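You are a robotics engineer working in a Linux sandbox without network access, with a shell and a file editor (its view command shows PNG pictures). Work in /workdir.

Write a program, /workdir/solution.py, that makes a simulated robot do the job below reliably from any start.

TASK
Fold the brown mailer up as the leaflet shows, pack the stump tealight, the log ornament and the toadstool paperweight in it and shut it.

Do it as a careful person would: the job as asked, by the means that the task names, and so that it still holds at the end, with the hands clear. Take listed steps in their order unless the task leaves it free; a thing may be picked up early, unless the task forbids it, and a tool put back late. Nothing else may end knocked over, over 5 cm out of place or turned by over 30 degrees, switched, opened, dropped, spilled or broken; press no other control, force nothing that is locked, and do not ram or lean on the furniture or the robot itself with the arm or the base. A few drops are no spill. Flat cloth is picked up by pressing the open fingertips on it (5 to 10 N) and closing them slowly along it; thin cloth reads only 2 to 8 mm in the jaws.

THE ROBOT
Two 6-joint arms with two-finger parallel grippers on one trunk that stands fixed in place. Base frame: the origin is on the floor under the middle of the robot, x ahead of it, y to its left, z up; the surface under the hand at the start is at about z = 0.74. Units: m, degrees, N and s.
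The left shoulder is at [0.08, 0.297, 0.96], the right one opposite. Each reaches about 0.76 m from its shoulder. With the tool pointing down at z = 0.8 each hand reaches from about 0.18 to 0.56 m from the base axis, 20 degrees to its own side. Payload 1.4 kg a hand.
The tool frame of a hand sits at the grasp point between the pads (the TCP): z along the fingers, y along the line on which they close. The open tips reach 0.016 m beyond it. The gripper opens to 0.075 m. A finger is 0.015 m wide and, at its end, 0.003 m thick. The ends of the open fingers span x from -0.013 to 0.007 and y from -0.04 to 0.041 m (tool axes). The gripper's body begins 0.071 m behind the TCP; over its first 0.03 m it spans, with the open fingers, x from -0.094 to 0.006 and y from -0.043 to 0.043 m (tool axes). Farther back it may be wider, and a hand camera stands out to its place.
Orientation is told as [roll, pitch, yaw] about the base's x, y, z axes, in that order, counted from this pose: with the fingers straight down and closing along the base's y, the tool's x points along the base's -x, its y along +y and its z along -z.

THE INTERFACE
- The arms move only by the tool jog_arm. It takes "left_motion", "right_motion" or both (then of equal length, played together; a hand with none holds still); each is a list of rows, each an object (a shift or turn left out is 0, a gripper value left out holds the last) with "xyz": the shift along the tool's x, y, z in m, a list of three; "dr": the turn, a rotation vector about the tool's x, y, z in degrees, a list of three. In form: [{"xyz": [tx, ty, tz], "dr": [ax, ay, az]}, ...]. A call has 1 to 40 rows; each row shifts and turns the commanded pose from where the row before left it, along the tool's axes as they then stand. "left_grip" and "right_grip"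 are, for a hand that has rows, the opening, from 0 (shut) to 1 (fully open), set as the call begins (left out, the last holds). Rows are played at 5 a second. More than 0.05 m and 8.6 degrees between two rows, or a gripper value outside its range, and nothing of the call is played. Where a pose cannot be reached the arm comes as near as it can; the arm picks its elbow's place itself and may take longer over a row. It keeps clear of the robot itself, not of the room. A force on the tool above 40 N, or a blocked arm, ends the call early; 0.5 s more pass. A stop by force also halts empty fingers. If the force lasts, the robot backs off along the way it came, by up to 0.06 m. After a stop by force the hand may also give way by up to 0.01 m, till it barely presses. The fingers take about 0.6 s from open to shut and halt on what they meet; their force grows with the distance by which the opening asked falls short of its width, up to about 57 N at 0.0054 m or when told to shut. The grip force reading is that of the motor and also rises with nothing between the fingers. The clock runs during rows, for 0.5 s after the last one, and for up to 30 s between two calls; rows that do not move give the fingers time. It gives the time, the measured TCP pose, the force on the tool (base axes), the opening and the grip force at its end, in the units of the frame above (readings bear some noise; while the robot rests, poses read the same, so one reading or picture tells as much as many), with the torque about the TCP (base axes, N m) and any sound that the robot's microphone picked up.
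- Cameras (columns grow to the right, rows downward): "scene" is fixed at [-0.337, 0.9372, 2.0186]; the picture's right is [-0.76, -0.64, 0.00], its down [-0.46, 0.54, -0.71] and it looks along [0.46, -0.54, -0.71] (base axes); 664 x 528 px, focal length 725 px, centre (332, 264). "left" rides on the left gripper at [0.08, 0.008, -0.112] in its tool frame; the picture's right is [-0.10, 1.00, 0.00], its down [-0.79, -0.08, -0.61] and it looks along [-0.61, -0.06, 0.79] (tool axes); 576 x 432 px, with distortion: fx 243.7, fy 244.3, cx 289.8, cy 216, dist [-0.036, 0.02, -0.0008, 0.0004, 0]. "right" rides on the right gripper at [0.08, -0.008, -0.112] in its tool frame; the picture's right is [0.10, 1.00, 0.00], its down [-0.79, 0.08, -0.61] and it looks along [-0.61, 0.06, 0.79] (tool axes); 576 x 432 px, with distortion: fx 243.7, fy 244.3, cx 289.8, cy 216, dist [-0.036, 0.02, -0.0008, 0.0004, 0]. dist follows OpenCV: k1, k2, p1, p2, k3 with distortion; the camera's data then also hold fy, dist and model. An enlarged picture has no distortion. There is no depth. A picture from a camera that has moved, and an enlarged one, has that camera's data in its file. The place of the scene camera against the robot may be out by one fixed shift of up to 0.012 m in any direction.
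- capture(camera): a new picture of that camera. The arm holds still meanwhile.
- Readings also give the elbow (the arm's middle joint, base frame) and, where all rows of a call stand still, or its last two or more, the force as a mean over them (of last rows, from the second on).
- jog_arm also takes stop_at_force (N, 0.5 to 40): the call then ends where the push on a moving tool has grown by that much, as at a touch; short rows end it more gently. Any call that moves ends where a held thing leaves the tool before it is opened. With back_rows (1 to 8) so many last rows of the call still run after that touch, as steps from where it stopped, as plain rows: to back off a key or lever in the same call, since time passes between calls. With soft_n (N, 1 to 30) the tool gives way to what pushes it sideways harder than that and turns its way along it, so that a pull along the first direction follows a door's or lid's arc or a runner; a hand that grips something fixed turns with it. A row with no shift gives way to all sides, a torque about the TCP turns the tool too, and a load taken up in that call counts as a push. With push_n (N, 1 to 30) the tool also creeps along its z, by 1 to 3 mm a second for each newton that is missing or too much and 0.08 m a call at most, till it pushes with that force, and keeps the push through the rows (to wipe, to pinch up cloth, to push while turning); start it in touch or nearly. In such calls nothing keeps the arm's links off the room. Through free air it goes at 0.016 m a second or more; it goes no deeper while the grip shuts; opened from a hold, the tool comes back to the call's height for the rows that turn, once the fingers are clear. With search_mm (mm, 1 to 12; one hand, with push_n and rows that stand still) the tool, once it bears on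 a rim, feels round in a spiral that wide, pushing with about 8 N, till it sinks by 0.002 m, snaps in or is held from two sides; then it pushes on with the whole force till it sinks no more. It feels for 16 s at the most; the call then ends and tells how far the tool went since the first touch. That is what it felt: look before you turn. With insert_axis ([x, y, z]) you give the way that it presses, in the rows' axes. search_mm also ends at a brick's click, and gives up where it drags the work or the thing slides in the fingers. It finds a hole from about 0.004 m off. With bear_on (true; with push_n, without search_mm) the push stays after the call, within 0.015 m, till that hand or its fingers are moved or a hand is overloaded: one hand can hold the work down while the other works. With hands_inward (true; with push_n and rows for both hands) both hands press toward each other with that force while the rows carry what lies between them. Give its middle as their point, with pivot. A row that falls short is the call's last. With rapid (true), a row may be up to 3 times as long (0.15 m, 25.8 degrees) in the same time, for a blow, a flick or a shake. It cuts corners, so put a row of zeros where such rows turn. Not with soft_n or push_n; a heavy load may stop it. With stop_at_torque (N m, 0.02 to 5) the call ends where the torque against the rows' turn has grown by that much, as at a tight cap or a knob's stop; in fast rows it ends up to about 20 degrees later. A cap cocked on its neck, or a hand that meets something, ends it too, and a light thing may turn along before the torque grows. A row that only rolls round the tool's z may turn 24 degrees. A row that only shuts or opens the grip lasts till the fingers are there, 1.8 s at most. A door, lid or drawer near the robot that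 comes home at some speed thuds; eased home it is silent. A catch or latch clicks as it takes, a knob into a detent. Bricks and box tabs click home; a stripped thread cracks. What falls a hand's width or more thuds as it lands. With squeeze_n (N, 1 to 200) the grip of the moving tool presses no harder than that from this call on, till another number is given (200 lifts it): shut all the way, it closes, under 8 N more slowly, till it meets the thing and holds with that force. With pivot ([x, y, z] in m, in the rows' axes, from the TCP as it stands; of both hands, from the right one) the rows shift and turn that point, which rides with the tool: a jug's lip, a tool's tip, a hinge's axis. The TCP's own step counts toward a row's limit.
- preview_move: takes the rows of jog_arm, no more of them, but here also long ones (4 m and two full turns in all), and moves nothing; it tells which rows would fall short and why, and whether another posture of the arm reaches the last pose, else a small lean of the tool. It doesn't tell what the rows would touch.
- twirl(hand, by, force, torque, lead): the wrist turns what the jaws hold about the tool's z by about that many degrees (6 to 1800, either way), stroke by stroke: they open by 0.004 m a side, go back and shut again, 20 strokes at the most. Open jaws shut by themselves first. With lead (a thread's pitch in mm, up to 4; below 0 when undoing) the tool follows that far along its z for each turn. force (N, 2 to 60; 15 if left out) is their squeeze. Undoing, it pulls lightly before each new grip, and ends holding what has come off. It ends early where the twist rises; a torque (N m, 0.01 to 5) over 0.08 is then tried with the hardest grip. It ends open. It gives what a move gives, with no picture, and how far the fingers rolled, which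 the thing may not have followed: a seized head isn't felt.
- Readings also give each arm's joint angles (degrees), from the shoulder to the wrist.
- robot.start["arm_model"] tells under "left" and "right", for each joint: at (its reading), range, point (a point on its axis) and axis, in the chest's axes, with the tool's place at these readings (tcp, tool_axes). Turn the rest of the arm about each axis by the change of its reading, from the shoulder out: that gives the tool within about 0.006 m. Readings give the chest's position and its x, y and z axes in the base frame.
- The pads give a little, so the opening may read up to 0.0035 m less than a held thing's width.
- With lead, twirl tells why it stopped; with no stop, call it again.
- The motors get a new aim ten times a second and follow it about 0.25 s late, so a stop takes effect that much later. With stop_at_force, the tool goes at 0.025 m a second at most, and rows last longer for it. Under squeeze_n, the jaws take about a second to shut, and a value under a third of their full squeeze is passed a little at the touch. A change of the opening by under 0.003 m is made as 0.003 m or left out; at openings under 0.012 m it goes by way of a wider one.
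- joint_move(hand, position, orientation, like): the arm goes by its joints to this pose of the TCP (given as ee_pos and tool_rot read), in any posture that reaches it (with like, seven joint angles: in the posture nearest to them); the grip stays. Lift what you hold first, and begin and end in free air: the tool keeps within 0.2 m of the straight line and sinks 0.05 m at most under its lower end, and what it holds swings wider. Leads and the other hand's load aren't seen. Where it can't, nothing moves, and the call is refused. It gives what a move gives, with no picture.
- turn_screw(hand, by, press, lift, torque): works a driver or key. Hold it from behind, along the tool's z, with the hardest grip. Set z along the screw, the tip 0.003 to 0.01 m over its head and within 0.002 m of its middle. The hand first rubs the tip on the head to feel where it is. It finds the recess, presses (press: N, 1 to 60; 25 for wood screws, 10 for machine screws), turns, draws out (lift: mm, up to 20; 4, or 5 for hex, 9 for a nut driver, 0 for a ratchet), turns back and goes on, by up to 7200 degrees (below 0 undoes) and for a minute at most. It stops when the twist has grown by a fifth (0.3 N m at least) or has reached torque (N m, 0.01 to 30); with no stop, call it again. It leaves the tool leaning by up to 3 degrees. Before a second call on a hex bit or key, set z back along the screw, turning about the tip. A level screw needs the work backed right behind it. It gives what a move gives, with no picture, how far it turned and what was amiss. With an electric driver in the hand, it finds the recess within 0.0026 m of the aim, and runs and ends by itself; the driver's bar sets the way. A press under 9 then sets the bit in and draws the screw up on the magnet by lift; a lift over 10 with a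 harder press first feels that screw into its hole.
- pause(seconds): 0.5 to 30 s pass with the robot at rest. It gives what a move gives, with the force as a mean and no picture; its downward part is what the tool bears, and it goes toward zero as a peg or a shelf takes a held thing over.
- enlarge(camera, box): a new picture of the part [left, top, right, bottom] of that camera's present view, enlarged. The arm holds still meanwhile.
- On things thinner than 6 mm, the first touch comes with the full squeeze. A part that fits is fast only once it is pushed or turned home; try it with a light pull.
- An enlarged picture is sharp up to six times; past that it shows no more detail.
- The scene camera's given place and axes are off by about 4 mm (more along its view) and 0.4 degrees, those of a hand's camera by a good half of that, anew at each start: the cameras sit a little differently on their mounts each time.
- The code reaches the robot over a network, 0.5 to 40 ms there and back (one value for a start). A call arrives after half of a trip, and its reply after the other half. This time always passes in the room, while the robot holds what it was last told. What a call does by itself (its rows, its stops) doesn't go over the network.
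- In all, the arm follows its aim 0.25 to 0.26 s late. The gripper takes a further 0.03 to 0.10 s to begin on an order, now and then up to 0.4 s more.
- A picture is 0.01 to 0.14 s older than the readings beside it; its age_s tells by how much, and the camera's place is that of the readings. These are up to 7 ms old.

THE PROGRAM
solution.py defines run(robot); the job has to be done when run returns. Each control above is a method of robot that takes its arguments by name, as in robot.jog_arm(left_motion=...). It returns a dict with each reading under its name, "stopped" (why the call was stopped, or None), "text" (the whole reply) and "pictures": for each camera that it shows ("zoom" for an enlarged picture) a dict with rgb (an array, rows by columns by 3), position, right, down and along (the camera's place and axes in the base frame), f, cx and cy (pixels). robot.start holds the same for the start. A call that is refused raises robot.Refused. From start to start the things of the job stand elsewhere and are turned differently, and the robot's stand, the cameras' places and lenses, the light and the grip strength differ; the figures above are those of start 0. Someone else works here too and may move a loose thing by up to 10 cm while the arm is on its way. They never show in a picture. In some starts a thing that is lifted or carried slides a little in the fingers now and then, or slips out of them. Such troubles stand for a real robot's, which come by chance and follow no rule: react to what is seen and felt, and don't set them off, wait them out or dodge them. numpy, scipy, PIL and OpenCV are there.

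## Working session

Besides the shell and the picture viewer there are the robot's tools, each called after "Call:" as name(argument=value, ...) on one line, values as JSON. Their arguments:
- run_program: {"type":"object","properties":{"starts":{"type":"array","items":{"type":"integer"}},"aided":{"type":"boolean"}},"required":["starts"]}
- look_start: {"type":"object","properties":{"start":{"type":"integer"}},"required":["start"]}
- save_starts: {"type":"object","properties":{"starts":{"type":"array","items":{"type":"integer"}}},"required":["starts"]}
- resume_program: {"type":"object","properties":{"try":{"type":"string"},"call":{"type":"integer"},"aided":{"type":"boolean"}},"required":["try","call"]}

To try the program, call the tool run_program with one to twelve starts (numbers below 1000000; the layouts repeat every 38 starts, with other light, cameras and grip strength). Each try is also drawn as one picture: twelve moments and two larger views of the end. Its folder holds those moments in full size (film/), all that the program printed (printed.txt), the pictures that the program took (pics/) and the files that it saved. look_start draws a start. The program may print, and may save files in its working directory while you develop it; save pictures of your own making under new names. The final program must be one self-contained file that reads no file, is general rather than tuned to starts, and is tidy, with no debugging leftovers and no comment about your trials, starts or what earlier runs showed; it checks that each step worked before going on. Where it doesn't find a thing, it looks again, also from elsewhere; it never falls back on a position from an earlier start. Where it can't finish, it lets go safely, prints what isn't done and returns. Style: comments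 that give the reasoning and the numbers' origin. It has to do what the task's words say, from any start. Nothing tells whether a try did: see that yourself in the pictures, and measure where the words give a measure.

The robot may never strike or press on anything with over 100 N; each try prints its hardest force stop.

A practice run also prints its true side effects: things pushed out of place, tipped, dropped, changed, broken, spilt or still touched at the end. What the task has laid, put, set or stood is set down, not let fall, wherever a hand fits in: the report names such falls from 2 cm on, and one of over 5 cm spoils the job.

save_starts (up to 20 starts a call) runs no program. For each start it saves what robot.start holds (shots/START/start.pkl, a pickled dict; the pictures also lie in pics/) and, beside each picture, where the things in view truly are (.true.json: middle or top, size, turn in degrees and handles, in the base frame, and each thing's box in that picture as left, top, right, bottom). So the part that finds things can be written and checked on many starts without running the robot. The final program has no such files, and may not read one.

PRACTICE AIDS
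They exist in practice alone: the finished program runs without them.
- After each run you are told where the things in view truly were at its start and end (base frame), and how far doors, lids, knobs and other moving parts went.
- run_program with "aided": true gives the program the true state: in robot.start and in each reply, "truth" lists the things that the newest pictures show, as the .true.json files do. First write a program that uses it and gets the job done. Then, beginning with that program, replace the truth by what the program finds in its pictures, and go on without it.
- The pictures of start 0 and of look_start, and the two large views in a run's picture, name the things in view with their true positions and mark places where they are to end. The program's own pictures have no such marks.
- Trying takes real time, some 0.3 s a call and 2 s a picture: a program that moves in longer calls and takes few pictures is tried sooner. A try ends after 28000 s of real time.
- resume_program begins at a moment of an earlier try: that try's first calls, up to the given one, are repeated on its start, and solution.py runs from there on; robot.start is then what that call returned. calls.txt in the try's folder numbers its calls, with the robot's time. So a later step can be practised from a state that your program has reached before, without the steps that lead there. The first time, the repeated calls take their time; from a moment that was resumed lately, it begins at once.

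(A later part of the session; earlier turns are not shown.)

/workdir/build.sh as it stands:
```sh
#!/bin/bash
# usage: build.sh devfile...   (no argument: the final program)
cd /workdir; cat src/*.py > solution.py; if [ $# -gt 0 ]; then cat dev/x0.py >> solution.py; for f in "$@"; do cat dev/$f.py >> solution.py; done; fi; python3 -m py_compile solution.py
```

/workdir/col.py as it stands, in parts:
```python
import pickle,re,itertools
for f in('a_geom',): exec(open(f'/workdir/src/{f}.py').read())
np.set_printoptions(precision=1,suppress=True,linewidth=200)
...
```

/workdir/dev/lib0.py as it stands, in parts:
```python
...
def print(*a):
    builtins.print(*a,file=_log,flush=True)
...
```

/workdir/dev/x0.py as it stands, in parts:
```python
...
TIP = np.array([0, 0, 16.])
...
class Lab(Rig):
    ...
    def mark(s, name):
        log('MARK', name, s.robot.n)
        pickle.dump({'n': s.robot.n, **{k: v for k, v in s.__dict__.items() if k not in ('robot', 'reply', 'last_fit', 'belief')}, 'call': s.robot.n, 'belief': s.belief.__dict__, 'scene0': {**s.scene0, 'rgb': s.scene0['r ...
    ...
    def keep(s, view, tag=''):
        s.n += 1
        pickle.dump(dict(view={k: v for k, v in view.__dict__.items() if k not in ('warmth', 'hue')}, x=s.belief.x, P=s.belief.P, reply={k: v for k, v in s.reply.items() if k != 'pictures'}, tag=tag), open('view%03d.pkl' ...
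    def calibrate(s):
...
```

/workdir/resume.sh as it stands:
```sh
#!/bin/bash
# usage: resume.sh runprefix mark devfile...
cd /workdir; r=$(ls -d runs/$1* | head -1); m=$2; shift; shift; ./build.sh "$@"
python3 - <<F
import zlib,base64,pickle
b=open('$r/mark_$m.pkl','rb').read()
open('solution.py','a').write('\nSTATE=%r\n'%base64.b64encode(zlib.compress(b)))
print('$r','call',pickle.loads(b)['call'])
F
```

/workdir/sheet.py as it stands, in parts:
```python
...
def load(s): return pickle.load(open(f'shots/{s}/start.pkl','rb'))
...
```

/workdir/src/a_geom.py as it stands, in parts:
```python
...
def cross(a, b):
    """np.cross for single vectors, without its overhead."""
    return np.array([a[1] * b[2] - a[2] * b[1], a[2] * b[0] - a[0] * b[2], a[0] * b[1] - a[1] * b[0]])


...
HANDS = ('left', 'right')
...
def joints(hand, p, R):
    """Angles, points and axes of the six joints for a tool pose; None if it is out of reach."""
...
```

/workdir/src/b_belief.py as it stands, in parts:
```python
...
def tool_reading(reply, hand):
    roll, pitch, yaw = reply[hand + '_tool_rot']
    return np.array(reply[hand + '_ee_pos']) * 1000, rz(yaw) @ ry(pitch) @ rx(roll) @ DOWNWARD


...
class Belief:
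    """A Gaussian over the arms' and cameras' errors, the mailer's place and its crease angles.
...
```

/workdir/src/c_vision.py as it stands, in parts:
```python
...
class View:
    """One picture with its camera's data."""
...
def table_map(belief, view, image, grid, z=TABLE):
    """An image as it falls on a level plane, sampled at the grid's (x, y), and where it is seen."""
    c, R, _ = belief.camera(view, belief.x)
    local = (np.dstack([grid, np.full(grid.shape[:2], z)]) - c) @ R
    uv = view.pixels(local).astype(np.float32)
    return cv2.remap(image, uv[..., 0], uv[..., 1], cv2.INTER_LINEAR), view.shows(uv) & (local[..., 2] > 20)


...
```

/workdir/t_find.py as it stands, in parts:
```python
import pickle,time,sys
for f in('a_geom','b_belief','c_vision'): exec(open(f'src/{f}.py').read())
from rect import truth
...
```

```bash
cd /workdir && cat runs/018_start22/log.txt | grep -v '^cal' | cut -c1-220; cat > t_stiff.py <<'E'
from col import *
exec(open('src/b_belief.py').read())
import sys
def recs(fn):
    with open(fn,'rb') as f:
        while True:
            try: yield pickle.load(f)
            except EOFError: return
E=[];Tq=[]
for tag,cmd,r in recs(sys.argv[1]):
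    for h in HANDS:
        p,R=tool_reading(r,h); q,pt,ax=joints(h,p,R); qc=joints(h,*cmd[h])[0]
        F=np.array(r[h+'_contact_force']); M=np.array(r[h+'_moment'])
        Tq.append([(np.cross(p-pt[j],F)/1000+M)@ax[j] for j in range(6)]); E.append(q-qc)
E=np.array(E);Tq=np.array(Tq)
np.set_printoptions(precision=3)
for j in range(6):
    c=np.linalg.lstsq(np.c_[Tq[:,j],np.ones(len(E))],E[:,j],rcond=None)[0]; print(j,'deg/Nm',c,'kp',57.3/c[0],'res',np.std(E[:,j]-c[0]*Tq[:,j]),'range',np.std(E[:,j]))
E
python3 t_stiff.py runs/018_start26/rec.pkl
```

```text
blank [ 412.    8. -102.] 0.61939305 0.574468085106383 0.6400709219858156 [ 407.    4. -101.    0.  741.]
mailer [ 418.6    5.7 -101.3] [ 407.    4. -101.    0.  741.]
MARK cal 21
19s up l [-40.  -0.  80.] [-41.5  -0.4  77.1] F [ 0.  1. -0.] r [217.   0.  86.] [216.7  -0.8  85. ] F [-1.  2. -0.] {} [ 407.    4. -101.    0.  741.]
22s down l [-40.  -0. -16.] [-40.4   1.    7.4] F [-1. -4. 11.] {} [ 407.    4. -101.    0.  741.]
25s touch r [224.  -0.   0.] [224.7   1.8   2.7] F [ 1. -1.  1.] {} [ 407.    4. -101.    0.  741.]
27s in r [196.  -0.   4.] [215.   -0.9   1.4] F [ 5.  1. -1.] {} [ 407.    4. -101.    0.  741.]
29s lift r [192.  -0.  30.] [212.9  -0.8  22.5] F [ 4.  1. -1.] {'inner+': 6, 'top+': 6, 'outer+': 4} [ 407.    4. -101.    0.  741.]
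32s on r [155.  -0.  54.] [184.2  -1.5  52.8] F [ 7. -1.  7.] {'inner+': 46, 'top+': 16} [ 407.    4. -101.    0.  741.]
MARK lifted 31
34s off r [229.  -0.  25.] [229.4   1.6  26.9] F [-0.  0.  0.] {'inner+': 21, 'top+': 7} [ 407.    4. -101.    0.  741.]
37s push60 r [185.   0.  42.] [190.6  -1.2  37.7] F [ 1.  0. -1.] {'inner+': 36, 'top+': 14, 'outer+': 6} [ 407.    4. -101.    0.  741.]
39s back r [234.   0.   8.] [234.5  -0.4   8.7] F [-0.  1. -0.] {'inner+': 21, 'top+': 7} [ 407.    4. -101.    0.  741.]
41s push75 r [175.   0.  47.] [181.7  -2.7  42.8] F [ 2.  1. -1.] {'inner+': 42, 'top+': 17, 'outer+': 7} [ 407.    4. -101.    0.  741.]
44s back r [234.   0.   8.] [235.   -0.    7.8] F [-1.  0.  0.] {'inner+': 21, 'top+': 7} [ 407.    4. -101.    0.  741.]
46s push90 r [163.   0.  49.] [169.7  -2.4  46.8] F [ 2. -1.  1.] {'inner+': 50, 'top+': 21, 'outer+': 8} [ 407.    4. -101.    0.  741.]
49s back r [234.   0.   8.] [235.6   0.3   9.4] F [-0.  1.  0.] {'inner+': 23, 'top+': 8} [ 407.    4. -101.    0.  741.]
52s push105 r [151.   0.  48.] [162.3  -2.1  46.8] F [ 3. -2.  1.] {'inner+': 55, 'top+': 22, 'outer+': 10} [ 407.    4. -101.    0.  741.]
55s back r [234.   0.   8.] [234.4   1.3   9.1] F [-0. -0.  0.] {'inner+': 26, 'top+': 8} [ 407.    4. -101.    0.  741.]
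58s push120 r [139.   0.  44.] [150.3  -2.2  43.8] F [ 3. -1.  1.] {'inner+': 80, 'top+': 23, 'outer+': 7} [ 407.    4. -101.    0.  741.]
61s back r [231.   0.  27.] [230.7   0.1  23.8] F [-0.  2. -1.] {'inner+': 39, 'top+': 9} [ 407.    4. -101.    0.  741.]
64s push135 r [129.   0.  37.] [138.1  -1.9  36.9] F [ 3. -1.  1.] {'inner+': 107, 'top+': 21, 'outer+': 2} [ 407.    4. -101.    0.  741.]
67s back r [223.   0.  44.] [223.6   0.8  42.4] F [-1.  1. -1.] {'inner+': 55, 'top+': 9} [ 407.    4. -101.    0.  741.]
70s push150 r [121.   0.  28.] [127.8  -0.8  28.8] F [ 3. -1.  1.] {'inner+': 128, 'top+': 19} [ 407.    4. -101.    0.  741.]
73s back r [210.   0.  59.] [210.9   0.7  57.6] F [-1.  1. -1.] {'inner+': 66, 'top+': 9} [ 407.    4. -101.    0.  741.]
76s push165 r [116.   0.  17.] [122.   -2.1  18.6] F [ 2. -2.  1.] {'inner+': 145, 'top+': 18} [ 407.    4. -101.    0.  741.]
79s back r [194.   0.  70.] [195.   -0.   67.6] F [-0.  1. -1.] {'inner+': 76, 'top+': 10} [ 407.    4. -101.    0.  741.]
82s push90 r [163.   0.  49.] [164.5  -1.5  48.6] F [ 1. -2. -0.] {'inner+': 78, 'top+': 10} [ 407.    4. -101.    0.  741.]
84s back r [234.   0.   8.] [235.2   1.5   8.8] F [-0.  0.  1.] {'inner+': 76, 'top+': 10} [ 408.    4. -101.    0.  741.]
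95s wait {'inner+': 76, 'top+': 10} [ 408.    4. -101.    0.  741.]
0 deg/Nm [ 0.51  -0.064] kp 112.27338156206883 res 0.4005293593442686 range 0.5661690565054649
1 deg/Nm [ 0.703 -0.214] kp 81.47076585334055 res 0.4806655246127915 range 1.6095786655932018
2 deg/Nm [0.681 0.119] kp 84.13542077731846 res 0.3636324963838626 range 0.7649942916401785
3 deg/Nm [3.611 0.467] kp 15.866324699026556 res 1.4926367198771937 range 2.349043824571909
4 deg/Nm [ 3.1   -0.155] kp 18.482724464983548 res 0.6311177124232521 range 1.3231734749591948
5 deg/Nm [ 3.763 -0.093] kp 15.22626111991713 res 0.36828895362016817 range 0.6901583002664379
```

```bash
cd /workdir
cat >> t_stiff.py <<'E'
np.set_printoptions(precision=1)
for k in range(0,40,2): print(E[k],(Tq[k]*10).round())
E
python3 t_stiff.py runs/018_start26/rec.pkl | tail -20
cat > t_table.py <<'E'
import pickle
for f in('a_geom','b_belief','c_vision'): exec(open(f'src/{f}.py').read())
ims=[]
for s in range(38):
    S=pickle.load(open(f'/workdir/shots/{s}/start.pkl','rb')); b=Belief(); v=View('scene',S['pictures']['scene'],S)
    g=np.stack(np.meshgrid(np.arange(950,50,-5.),np.arange(650,-600,-5.),indexing='ij'),-1)
    im,seen=table_map(b,v,v.rgb,g); im=(255*(im/255)**.6).astype(np.uint8); 
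    for x in (200,400,600,800): im[(950-x)//5,::5]=(255,255,0)
    cv2.putText(im,str(s),(5,20),0,.6,(255,0,0),2); ims.append(im)
ims+=[ims[0]*0]*4
cv2.imwrite('/workdir/v/a.png',np.vstack([np.hstack(ims[k:k+7]) for k in range(0,42,7)])[:,:,::-1])
E
python3 t_table.py
```

```text
[-0.3 -0.4 -0.3  0.6  0.5 -0.2] [ 0.  0.  1.  1.  1. -0.]
[-0.1 -2.2 -0.7  2.9  0.5 -0.1] [ -2. -25.  -4.   8.  -1.  -1.]
[-0.  -3.9 -1.   4.9  0.4 -0.3] [  0. -54. -20.   8.  -1.  -2.]
[-0.9 -3.9 -1.   4.2 -1.9 -1.3] [ -5. -46. -17.   7.  -5.  -2.]
[ 1.1 -4.  -1.   5.5  1.9 -0.6] [ 14. -47.  -8.  15.   6.  -2.]
[-0.3 -3.8 -0.9  7.4  0.3 -1.9] [  0. -53. -13.  15.  -1.  -3.]
[ 0.2 -3.5 -2.1  3.1  0.2 -1. ] [  4. -54. -26.   3.  -0.  -1.]
[ 0.2 -5.2 -2.   4.7  0.3 -1. ] [  3. -69. -23.  11.  -0.  -2.]
[-0.1 -2.6  0.1  1.9  0.1 -0.8] [ -0. -20.   2.  10.  -0.  -2.]
[-0.1  0.4  0.3 -0.3  0.2 -0.3] [-1.  1.  2.  1. -0. -0.]
[-0.3 -0.3  0.1 -0.  -0.1  0.4] [-5. -2.  6.  7. -3. -1.]
[-0.3 -2.  -0.2  1.9 -0.2  0.3] [ -2. -17.  -1.   9.  -1.  -1.]
[-0.3 -3.6 -0.4  3.8 -0.1  0.2] [ -0. -41. -13.  12.  -2.  -1.]
[-1.1 -2.9 -1.3  4.3 -2.5 -1.6] [ -8. -38. -15.  10.  -7.  -3.]
[ 1.5 -2.9 -1.5  5.4  0.7  0.4] [ 12. -48. -20.  10.   3.   0.]
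[-0.2 -2.9 -0.3  6.2 -0.1 -1.1] [ -2. -31.  -4.  15.  -2.  -2.]
[ 0.1 -3.4 -1.8  2.6 -0.2 -0.7] [  3. -53. -30.   5.  -1.  -1.]
[ 0.1 -4.9 -1.8  4.1 -0.2 -0.7] [  3. -61. -25.  13.  -2.  -1.]
[-0.1 -2.1 -0.2  1.8 -0.3 -0.5] [  3. -18.  -5.   7.   0.  -1.]
[-0.1  0.3  0.4 -0.3 -0.2 -0.2] [-1.  2.  1.  0. -1. -0.]
```

View /workdir/v/a.png

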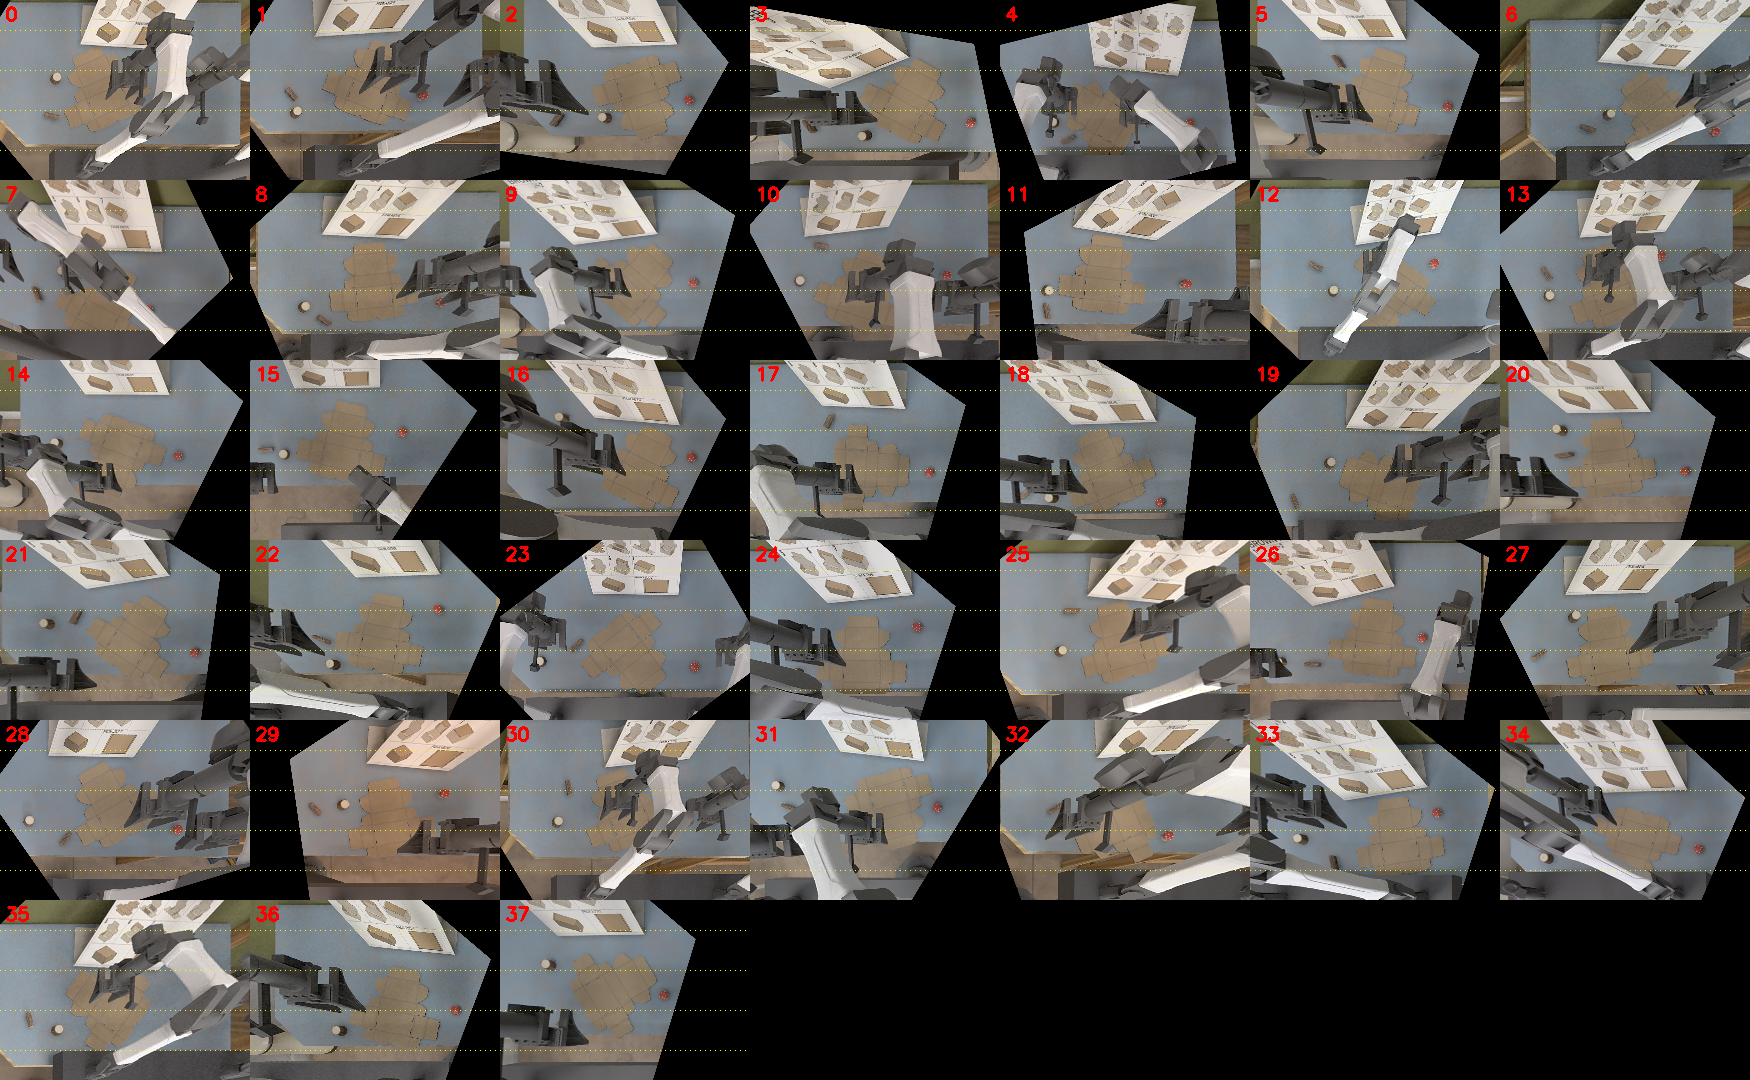

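```bash
cd /workdir && ls && wc -l src/*.py dev/*.py && cat build.sh resume.sh
```

```text
__pycache__
build.sh
col.py
dev
fit0.py
fit1.py
fit2.py
fit3.py
fits.pkl
geo.py
model.py
mont.py
pics
rect.py
resume.sh
runs
sheet.py
shots
solution.py
src
start0
t_find.py
t_probe.py
t_stiff.py
t_table.py
v
  208 src/a_geom.py
  120 src/b_belief.py
  213 src/c_vision.py
  130 src/d_motion.py
   25 dev/e1.py
   17 dev/e2.py
   19 dev/e3.py
   43 dev/e4.py
   20 dev/e5.py
   30 dev/kin.py
   80 dev/lib0.py
   57 dev/mailer.py
   75 dev/x0.py
   48 dev/x1.py
   20 dev/x2.py
 1105 total
#!/bin/bash
# usage: build.sh devfile...   (no argument: the final program)
cd /workdir; cat src/*.py > solution.py; if [ $# -gt 0 ]; then cat dev/x0.py >> solution.py; for f in "$@"; do cat dev/$f.py >> solution.py; done; fi; python3 -m py_compile solution.py
#!/bin/bash
# usage: resume.sh runprefix mark devfile...
cd /workdir; r=$(ls -d runs/$1* | head -1); m=$2; shift; shift; ./build.sh "$@"
python3 - <<F
import zlib,base64,pickle
b=open('$r/mark_$m.pkl','rb').read()
open('solution.py','a').write('\nSTATE=%r\n'%base64.b64encode(zlib.compress(b)))
print('$r','call',pickle.loads(b)['call'])
F
```

```bash
cd /workdir && cat src/a_geom.py src/b_belief.py
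```

```text
import cv2
import numpy as np
from scipy.ndimage import gaussian_filter1d, map_coordinates

# Lengths are in mm and angles in degrees everywhere but at the robot's interface.

# ------------------------------------------------------------------ rotations

UP = np.array([0., 0., 1.])
DOWNWARD = np.diag([-1., 1., -1.])      # the tool's axes at roll = pitch = yaw = 0


def turn(vector):
    """Rotation matrix of a rotation vector."""
    return cv2.Rodrigues(np.radians(np.asarray(vector, float)))[0]


def turn_vector(R):
    return np.degrees(cv2.Rodrigues(np.ascontiguousarray(R))[0][:, 0])


def rx(angle):
    return turn((angle, 0, 0))


def ry(angle):
    return turn((0, angle, 0))


def rz(angle):
    return turn((0, 0, angle))


def cos(angle):
    return np.cos(np.radians(angle))


def sin(angle):
    return np.sin(np.radians(angle))


def wrap(angle):
    return (angle + 180) % 360 - 180


def unit(v):
    return v / np.linalg.norm(v, axis=-1, keepdims=True)


def cross(a, b):
    """np.cross for single vectors, without its overhead."""
    return np.array([a[1] * b[2] - a[2] * b[1], a[2] * b[0] - a[0] * b[2], a[0] * b[1] - a[1] * b[0]])


def attitude(yaw, lean=0, roll=0):
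    """Tool axes. The fingers' fins point toward yaw and the camera sits opposite; lean
    swings the tips toward yaw, roll swings them toward yaw + 90."""
    return rz(yaw) @ rx(roll) @ ry(-lean) @ DOWNWARD


def blend(a, b, share):
    """The pose that lies this share of the way from a to b."""
    return a[0] + share * (b[0] - a[0]), a[1] @ turn(share * turn_vector(a[1].T @ b[1]))


# ------------------------------------------------------------------- the arms

HANDS = ('left', 'right')
SIDE = {'left': 1, 'right': -1}
# Link sizes and joint ranges are those of robot.start["arm_model"], the ranges less 2 degrees.
WRIST = np.array([-44., 0., -166.3])    # where the last two axes meet, in the tool frame
UPPER_ARM, FOREARM, WRIST_LINK = 264., 252.3, 74.
JOINT_RANGE = np.array([[-145, 145], [-88, 118], [2, 175], [-88, 88], [-88, 88], [-118, 118]])


def joints(hand, p, R):
    """Angles, points and axes of the six joints for a tool pose; None if it is out of reach."""
    wrist = p + R @ WRIST
    foot = np.array([60., 300. * SIDE[hand], 960.])
    swing = np.arctan2(wrist[1] - foot[1], wrist[0] - foot[0])
    out = np.array([np.cos(swing), np.sin(swing), 0.])
    across = np.array([-out[1], out[0], 0.])
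    z = R[:, 2]
    link_pitch = np.arctan2(z @ out, z[2]) % (2 * np.pi)
    link = np.sin(link_pitch) * out + np.cos(link_pitch) * UP
    fifth = cross(link, across)
    shoulder, fourth = foot + 20 * out, wrist - WRIST_LINK * link
    span = fourth - shoulder
    length = np.linalg.norm(span)
    cosine = (UPPER_ARM ** 2 + length ** 2 - FOREARM ** 2) / (2 * UPPER_ARM * length)
    if abs(cosine) > 1:
        return None
    upper_pitch = np.arctan2(span @ out, span[2]) - np.arccos(cosine)
    elbow = shoulder + UPPER_ARM * (np.sin(upper_pitch) * out + np.cos(upper_pitch) * UP)
    fore = fourth - elbow
    fore_pitch = np.arctan2(fore @ out, fore[2]) % (2 * np.pi) + np.radians(13.76)   # the forearm's crank
    spin = np.arctan2(-R[:, 0] @ cross(z, fifth), -R[:, 0] @ fifth)
    angles = np.degrees([swing, upper_pitch, fore_pitch - upper_pitch, link_pitch - fore_pitch,
                         np.arcsin(np.clip(z @ across, -1, 1)), spin])
    return (angles, np.array([foot, shoulder, elbow, fourth, wrist, wrist]),
            np.array([UP, across, across, across, fifth, z]))


def joint_margin(hand, p, R):
    """Degrees left to the nearest joint limit."""
    solution = joints(hand, p, R)
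    if solution is None:
        return -99.
    return np.minimum(solution[0] - JOINT_RANGE[:, 0], JOINT_RANGE[:, 1] - solution[0]).min()


def block(x0, x1, y0, y1, z0, z1):
    return np.array([[x, y, z] for x in (x0, x1) for y in (y0, y1) for z in (z0, z1)], float)


def fingers(opening):
    """The fingers and their carrier as convex pieces in the tool frame."""
    def cut(side, z, x0, x1, thickness):
        return [[x, side * (opening / 2 + y), z] for x in (x0, x1) for y in (0, thickness)]
    pieces = [block(-94, 6, -43, 43, -92, -68)]
    for s in (1, -1):
        pieces.append(np.array(cut(s, 16, -7, 5, 2.5) + cut(s, -10, -28, 6, 7) + cut(s, -42, -58, 6, 19), float))
        pieces.append(np.array(cut(s, -42, -58, 6, 19) + cut(s, -58, -96, 6, 19) + cut(s, -68, -96, 6, 19), float))
    return pieces


# ----------------------------------------------------------------- the mailer

# The blank, measured on enlarged pictures of it lying flat. Its frame has the origin on the
# table under the middle of the base, u along the base's length and v toward the lid.
TABLE = 740.
CARD = 3.


def cut_blank():
    """name: (parent panel, a point of the crease, its axis, outline), parents first."""
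    def symmetric(half):
        return half + [(-u, v) for u, v in half][::-1]
    ear = [(89.8, 56.5), (137, 56.5), (141, 60.5), (141, 95.5), (116, 110.5), (89.8, 110.5)]
    wing = [(82.2, 116), (90, 116), (98, 119.5), (106, 125), (119, 139), (133, 160), (133, 194), (82.2, 211)]
    outer = [(93.3, -55.3), (152.3, -55.3), (152.3, 55.3), (93.3, 55.3)]
    top = [(152.3, -52), (159, -51.5), (159, 51.5), (152.3, 52)]
    inner = [(159, -51.5), (217.5, -48.8), (217.5, 48.8), (159, 51.5)]
    tuck = [(78, 218), (78, 249), (76.3, 257.4), (71.6, 264.6), (64.4, 269.3), (56, 271)]
    front = [(3.5, -103.5), (8, -107), (10, -113), (91.3, -113), (91.3, -54)]
    panels = {'base': (None, (0, 0), (0, 0), symmetric([(93.3, -54), (93.3, 54)])),
              'front': ('base', (0, -54), (-1, 0), symmetric(front)),
              'back': ('base', (0, 54), (1, 0), symmetric([(91.3, 54), (91.3, 113)])),
              'lid': ('back', (0, 113), (1, 0), symmetric([(82.5, 113), (82.5, 218)])),
              'tuck': ('lid', (0, 218), (1, 0), symmetric(tuck))}
    for end, s in (('+', 1), ('-', -1)):
        for name, parent, crease, outline, flip in (
                ('front ear', 'front', 89.8, ear, -1), ('back ear', 'back', 89.8, ear, 1),
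                ('wing', 'lid', 82.2, wing, 1), ('outer', 'base', 93.3, outer, 1),
                ('top', 'outer' + end, 152.3, top, 1), ('inner', 'top' + end, 159, inner, 1)):
            panels[name + end] = (parent, (s * crease, 0), (0, -s), [(s * u, flip * v) for u, v in outline][::s * flip])
    return {name: (parent, np.array([*point, 0.]), np.array([*axis, 0.]), np.array(outline, float))
            for name, (parent, point, axis, outline) in panels.items()}


PANELS = cut_blank()
CREASES = list(PANELS)[1:]
SLOTS = [np.array([(u - 2.2, v - 11), (u - 2.2, v + 11), (u + 2.2, v + 11), (u + 2.2, v - 11)])
         for u in (-87.3, 87.3) for v in (-28.5, 28.5)]


def fold(angles):
    """Per panel the (R, t) that carries a point of the flat blank's mid-plane into the mailer's frame."""
    placed = {'base': (np.eye(3), UP * CARD / 2)}
    for name in CREASES:
        parent, point, axis, _ = PANELS[name]
        (R, t), Q = placed[parent], turn(axis * angles.get(name, 0))
        placed[name] = R @ Q, R @ (point - Q @ point) + t
    return placed


def within(outline, points):
    a, b = outline[None], np.roll(outline, -1, 0)[None]
    x, y = points[:, :1], points[:, 1:2]
    with np.errstate(divide='ignore', invalid='ignore'):
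        left_of = x < a[..., 0] + (y - a[..., 1]) * (b[..., 0] - a[..., 0]) / (b[..., 1] - a[..., 1])
    return (((a[..., 1] > y) != (b[..., 1] > y)) & left_of).sum(1) % 2 == 1


def rim(outline, step=4.):
    """Points along an anticlockwise outline, and the outward normal at each."""
    points, normals = [], []
    for a, b in zip(outline, np.roll(outline, -1, 0)):
        count = max(1, round(np.linalg.norm(b - a) / step))
        points += [a + (b - a) * (i + .5) / count for i in range(count)]
        normals += [unit(b - a) @ [[0, -1], [1, 0]]] * count
    return np.array(points), np.array(normals)


def cut_edges():
    """Per panel, points on its cut edges with their outward normals."""
    edges = {}
    for name, (*_, outline) in PANELS.items():
        points, normals = rim(outline)
        cut = ~np.any([within(other[3], points + .6 * normals) for other in PANELS.values()], 0)
        if name.startswith('inner'):        # the tabs stand out of this edge
            cut &= ~((abs(points[:, 0]) > 217) & (abs(abs(points[:, 1]) - 29) < 12))
        parts = [(points[cut], normals[cut])] + [rim(slot) for slot in SLOTS if name == 'base']
        edges[name] = tuple(np.pad(np.concatenate(part), ((0, 0), (0, 1))) for part in zip(*parts))
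    return edges


EDGES = cut_edges()


# ------------------------------------------------- what is known of the errors

def tool_reading(reply, hand):
    roll, pitch, yaw = reply[hand + '_tool_rot']
    return np.array(reply[hand + '_ee_pos']) * 1000, rz(yaw) @ ry(pitch) @ rx(roll) @ DOWNWARD


def hinge_twist(point, axis):
    """(w, v) such that a point X moves by w x X + v for each degree about this axis."""
    return np.radians(np.r_[axis, cross(point, axis)])


class Belief:
    """A Gaussian over the arms' and cameras' errors, the mailer's place and its crease angles.

    The hands lie several degrees off their readings, mostly through offsets of the joints and
    flex under the arm's weight. Every picture of the mailer, whose shape is known, measures that."""

    def __init__(self):
        terms = [('scene', 0, [5, 5, 7, .5, .5, .5]),           # shift and turn, as the cameras are specified
                 ('jitter', 0, [1] * 6),                        # what is left over, anew for each picture
                 ('mailer', 0, [300, 300, 180]),
                 ('creases', 0, [.2] * len(CREASES))]
        for hand in HANDS:
            terms += [(hand + ' offset', 0, [3] * 6),
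                      (hand + ' flex', [0, .05, 0, .55, .75, 2], [.01, .1, .1, .3, .3, 1]),     # degrees per N m
                      (hand + ' foot', [0, 0, 0, 0, -.6, 0], [9, 7, 5, .4, .4, .01]),
                      (hand + ' mount', 0, [1.5, 1.5, 2.5, .2, .2, .2])]
        self.at, means, spreads = {}, [], []
        for name, mean, spread in terms:
            self.at[name] = slice(len(means), len(means) + len(spread))
            means += list(np.broadcast_to(mean, len(spread)))
            spreads += spread
        self.x, self.P = np.array(means, float), np.diag(np.square(spreads))

    def index(self, crease):
        return self.at['creases'].start + CREASES.index(crease)

    def reset(self, where, mean, spread):
        """Forget these terms and start them anew."""
        where = np.atleast_1d(np.arange(len(self.x))[where])
        self.P[where, :] = self.P[:, where] = 0
        self.x[where], self.P[where, where] = mean, np.square(spread)

    def loosen(self, where, spread):
        where = np.atleast_1d(np.arange(len(self.x))[where])
        self.P[where, where] += np.square(spread)

    def angles(self, x=None):
        return dict(zip(CREASES, (self.x if x is None else x)[self.at['creases']]))

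    def frame(self, x=None):
        """The mailer's (R, t) in the base frame."""
        cx, cy, yaw = (self.x if x is None else x)[self.at['mailer']]
        return rz(yaw), np.array([cx, cy, TABLE])

    def arm_error(self, hand, p, R, x):
        """The rigid motion (Q, t) from the read to the true hand, and its twists by the terms."""
        twists = np.zeros((len(x), 6))
        solution = joints(hand, p, R)
        if solution is None:
            return np.eye(3), np.zeros(3), twists
        _, points, axes = solution
        # The links' weights in N, where they act, and the last joint that carries each.
        weights = ((14.4, points[1:3].mean(0), 1), (9.6, points[2:4].mean(0), 2), (4.6, points[3:5].mean(0), 3),
                   (3.9, points[4], 4), (7.4, p + R @ [-40, 0, -100], 5))
        foot = x[self.at[hand + ' foot']]
        Q = turn(foot[3:])
        t = points[0] - Q @ points[0] + foot[:3]
        twists[self.at[hand + ' foot']] = np.r_[np.eye(6)[3:], [hinge_twist(points[0], a) for a in np.eye(3)]]
        for j, (offset, flex) in enumerate(zip(x[self.at[hand + ' offset']], x[self.at[hand + ' flex']])):
            torque = sum(-w * cross(c - points[j], UP) @ axes[j] for w, c, last in weights if last >= j) / 1000
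            twist = hinge_twist(Q @ points[j] + t, Q @ axes[j])
            twists[self.at[hand + ' offset'].start + j] = twist
            twists[self.at[hand + ' flex'].start + j] = twist * torque
            step = turn(axes[j] * (offset + flex * torque))
            Q, t = Q @ step, t + Q @ (points[j] - step @ points[j])
        return Q, t, twists

    def true_pose(self, hand, p, R):
        Q, t, _ = self.arm_error(hand, p, R, self.x)
        return Q @ p + t, Q @ R

    def read_pose(self, hand, p, R):
        """The reading at which the hand truly has this pose."""
        guess = p, R
        for _ in range(4):
            Q, t, _ = self.arm_error(hand, *guess, self.x)
            guess = Q.T @ (p - t), Q.T @ R
        return guess

    def camera(self, view, x):
        """The true place and axes of a view's camera, and their twists by the terms."""
        if view.name == 'scene':
            Q, t, twists = np.eye(3), np.zeros(3), np.zeros((len(x), 6))
        else:
            Q, t, twists = self.arm_error(view.name, *view.tool, x)
        c, R = Q @ view.position + t, Q @ view.axes
        for term in ('scene' if view.name == 'scene' else view.name + ' mount', 'jitter'):
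            error = x[self.at[term]]
            c, R = c + R @ error[:3], R @ turn(error[3:])
            twists[self.at[term]] = np.r_[np.c_[np.zeros((3, 3)), R.T], [hinge_twist(c, a) for a in R.T]]
        return c, R, twists

    def panels(self, x):
        """Per panel its (R, t) in the base frame and its twists by the terms."""
        M, origin = self.frame(x)
        twists = np.zeros((len(x), 6))
        twists[self.at['mailer']] = [*np.eye(6)[3:5], hinge_twist(origin, UP)]
        placed = {}
        for name, (R, t) in fold(self.angles(x)).items():
            R, t = M @ R, M @ t + origin
            parent, point, axis, _ = PANELS[name]
            if parent:
                twists = placed[parent][2].copy()
                twists[self.index(name)] = hinge_twist(R @ point + t, R @ axis)
            placed[name] = R, t, twists
        return placed
```

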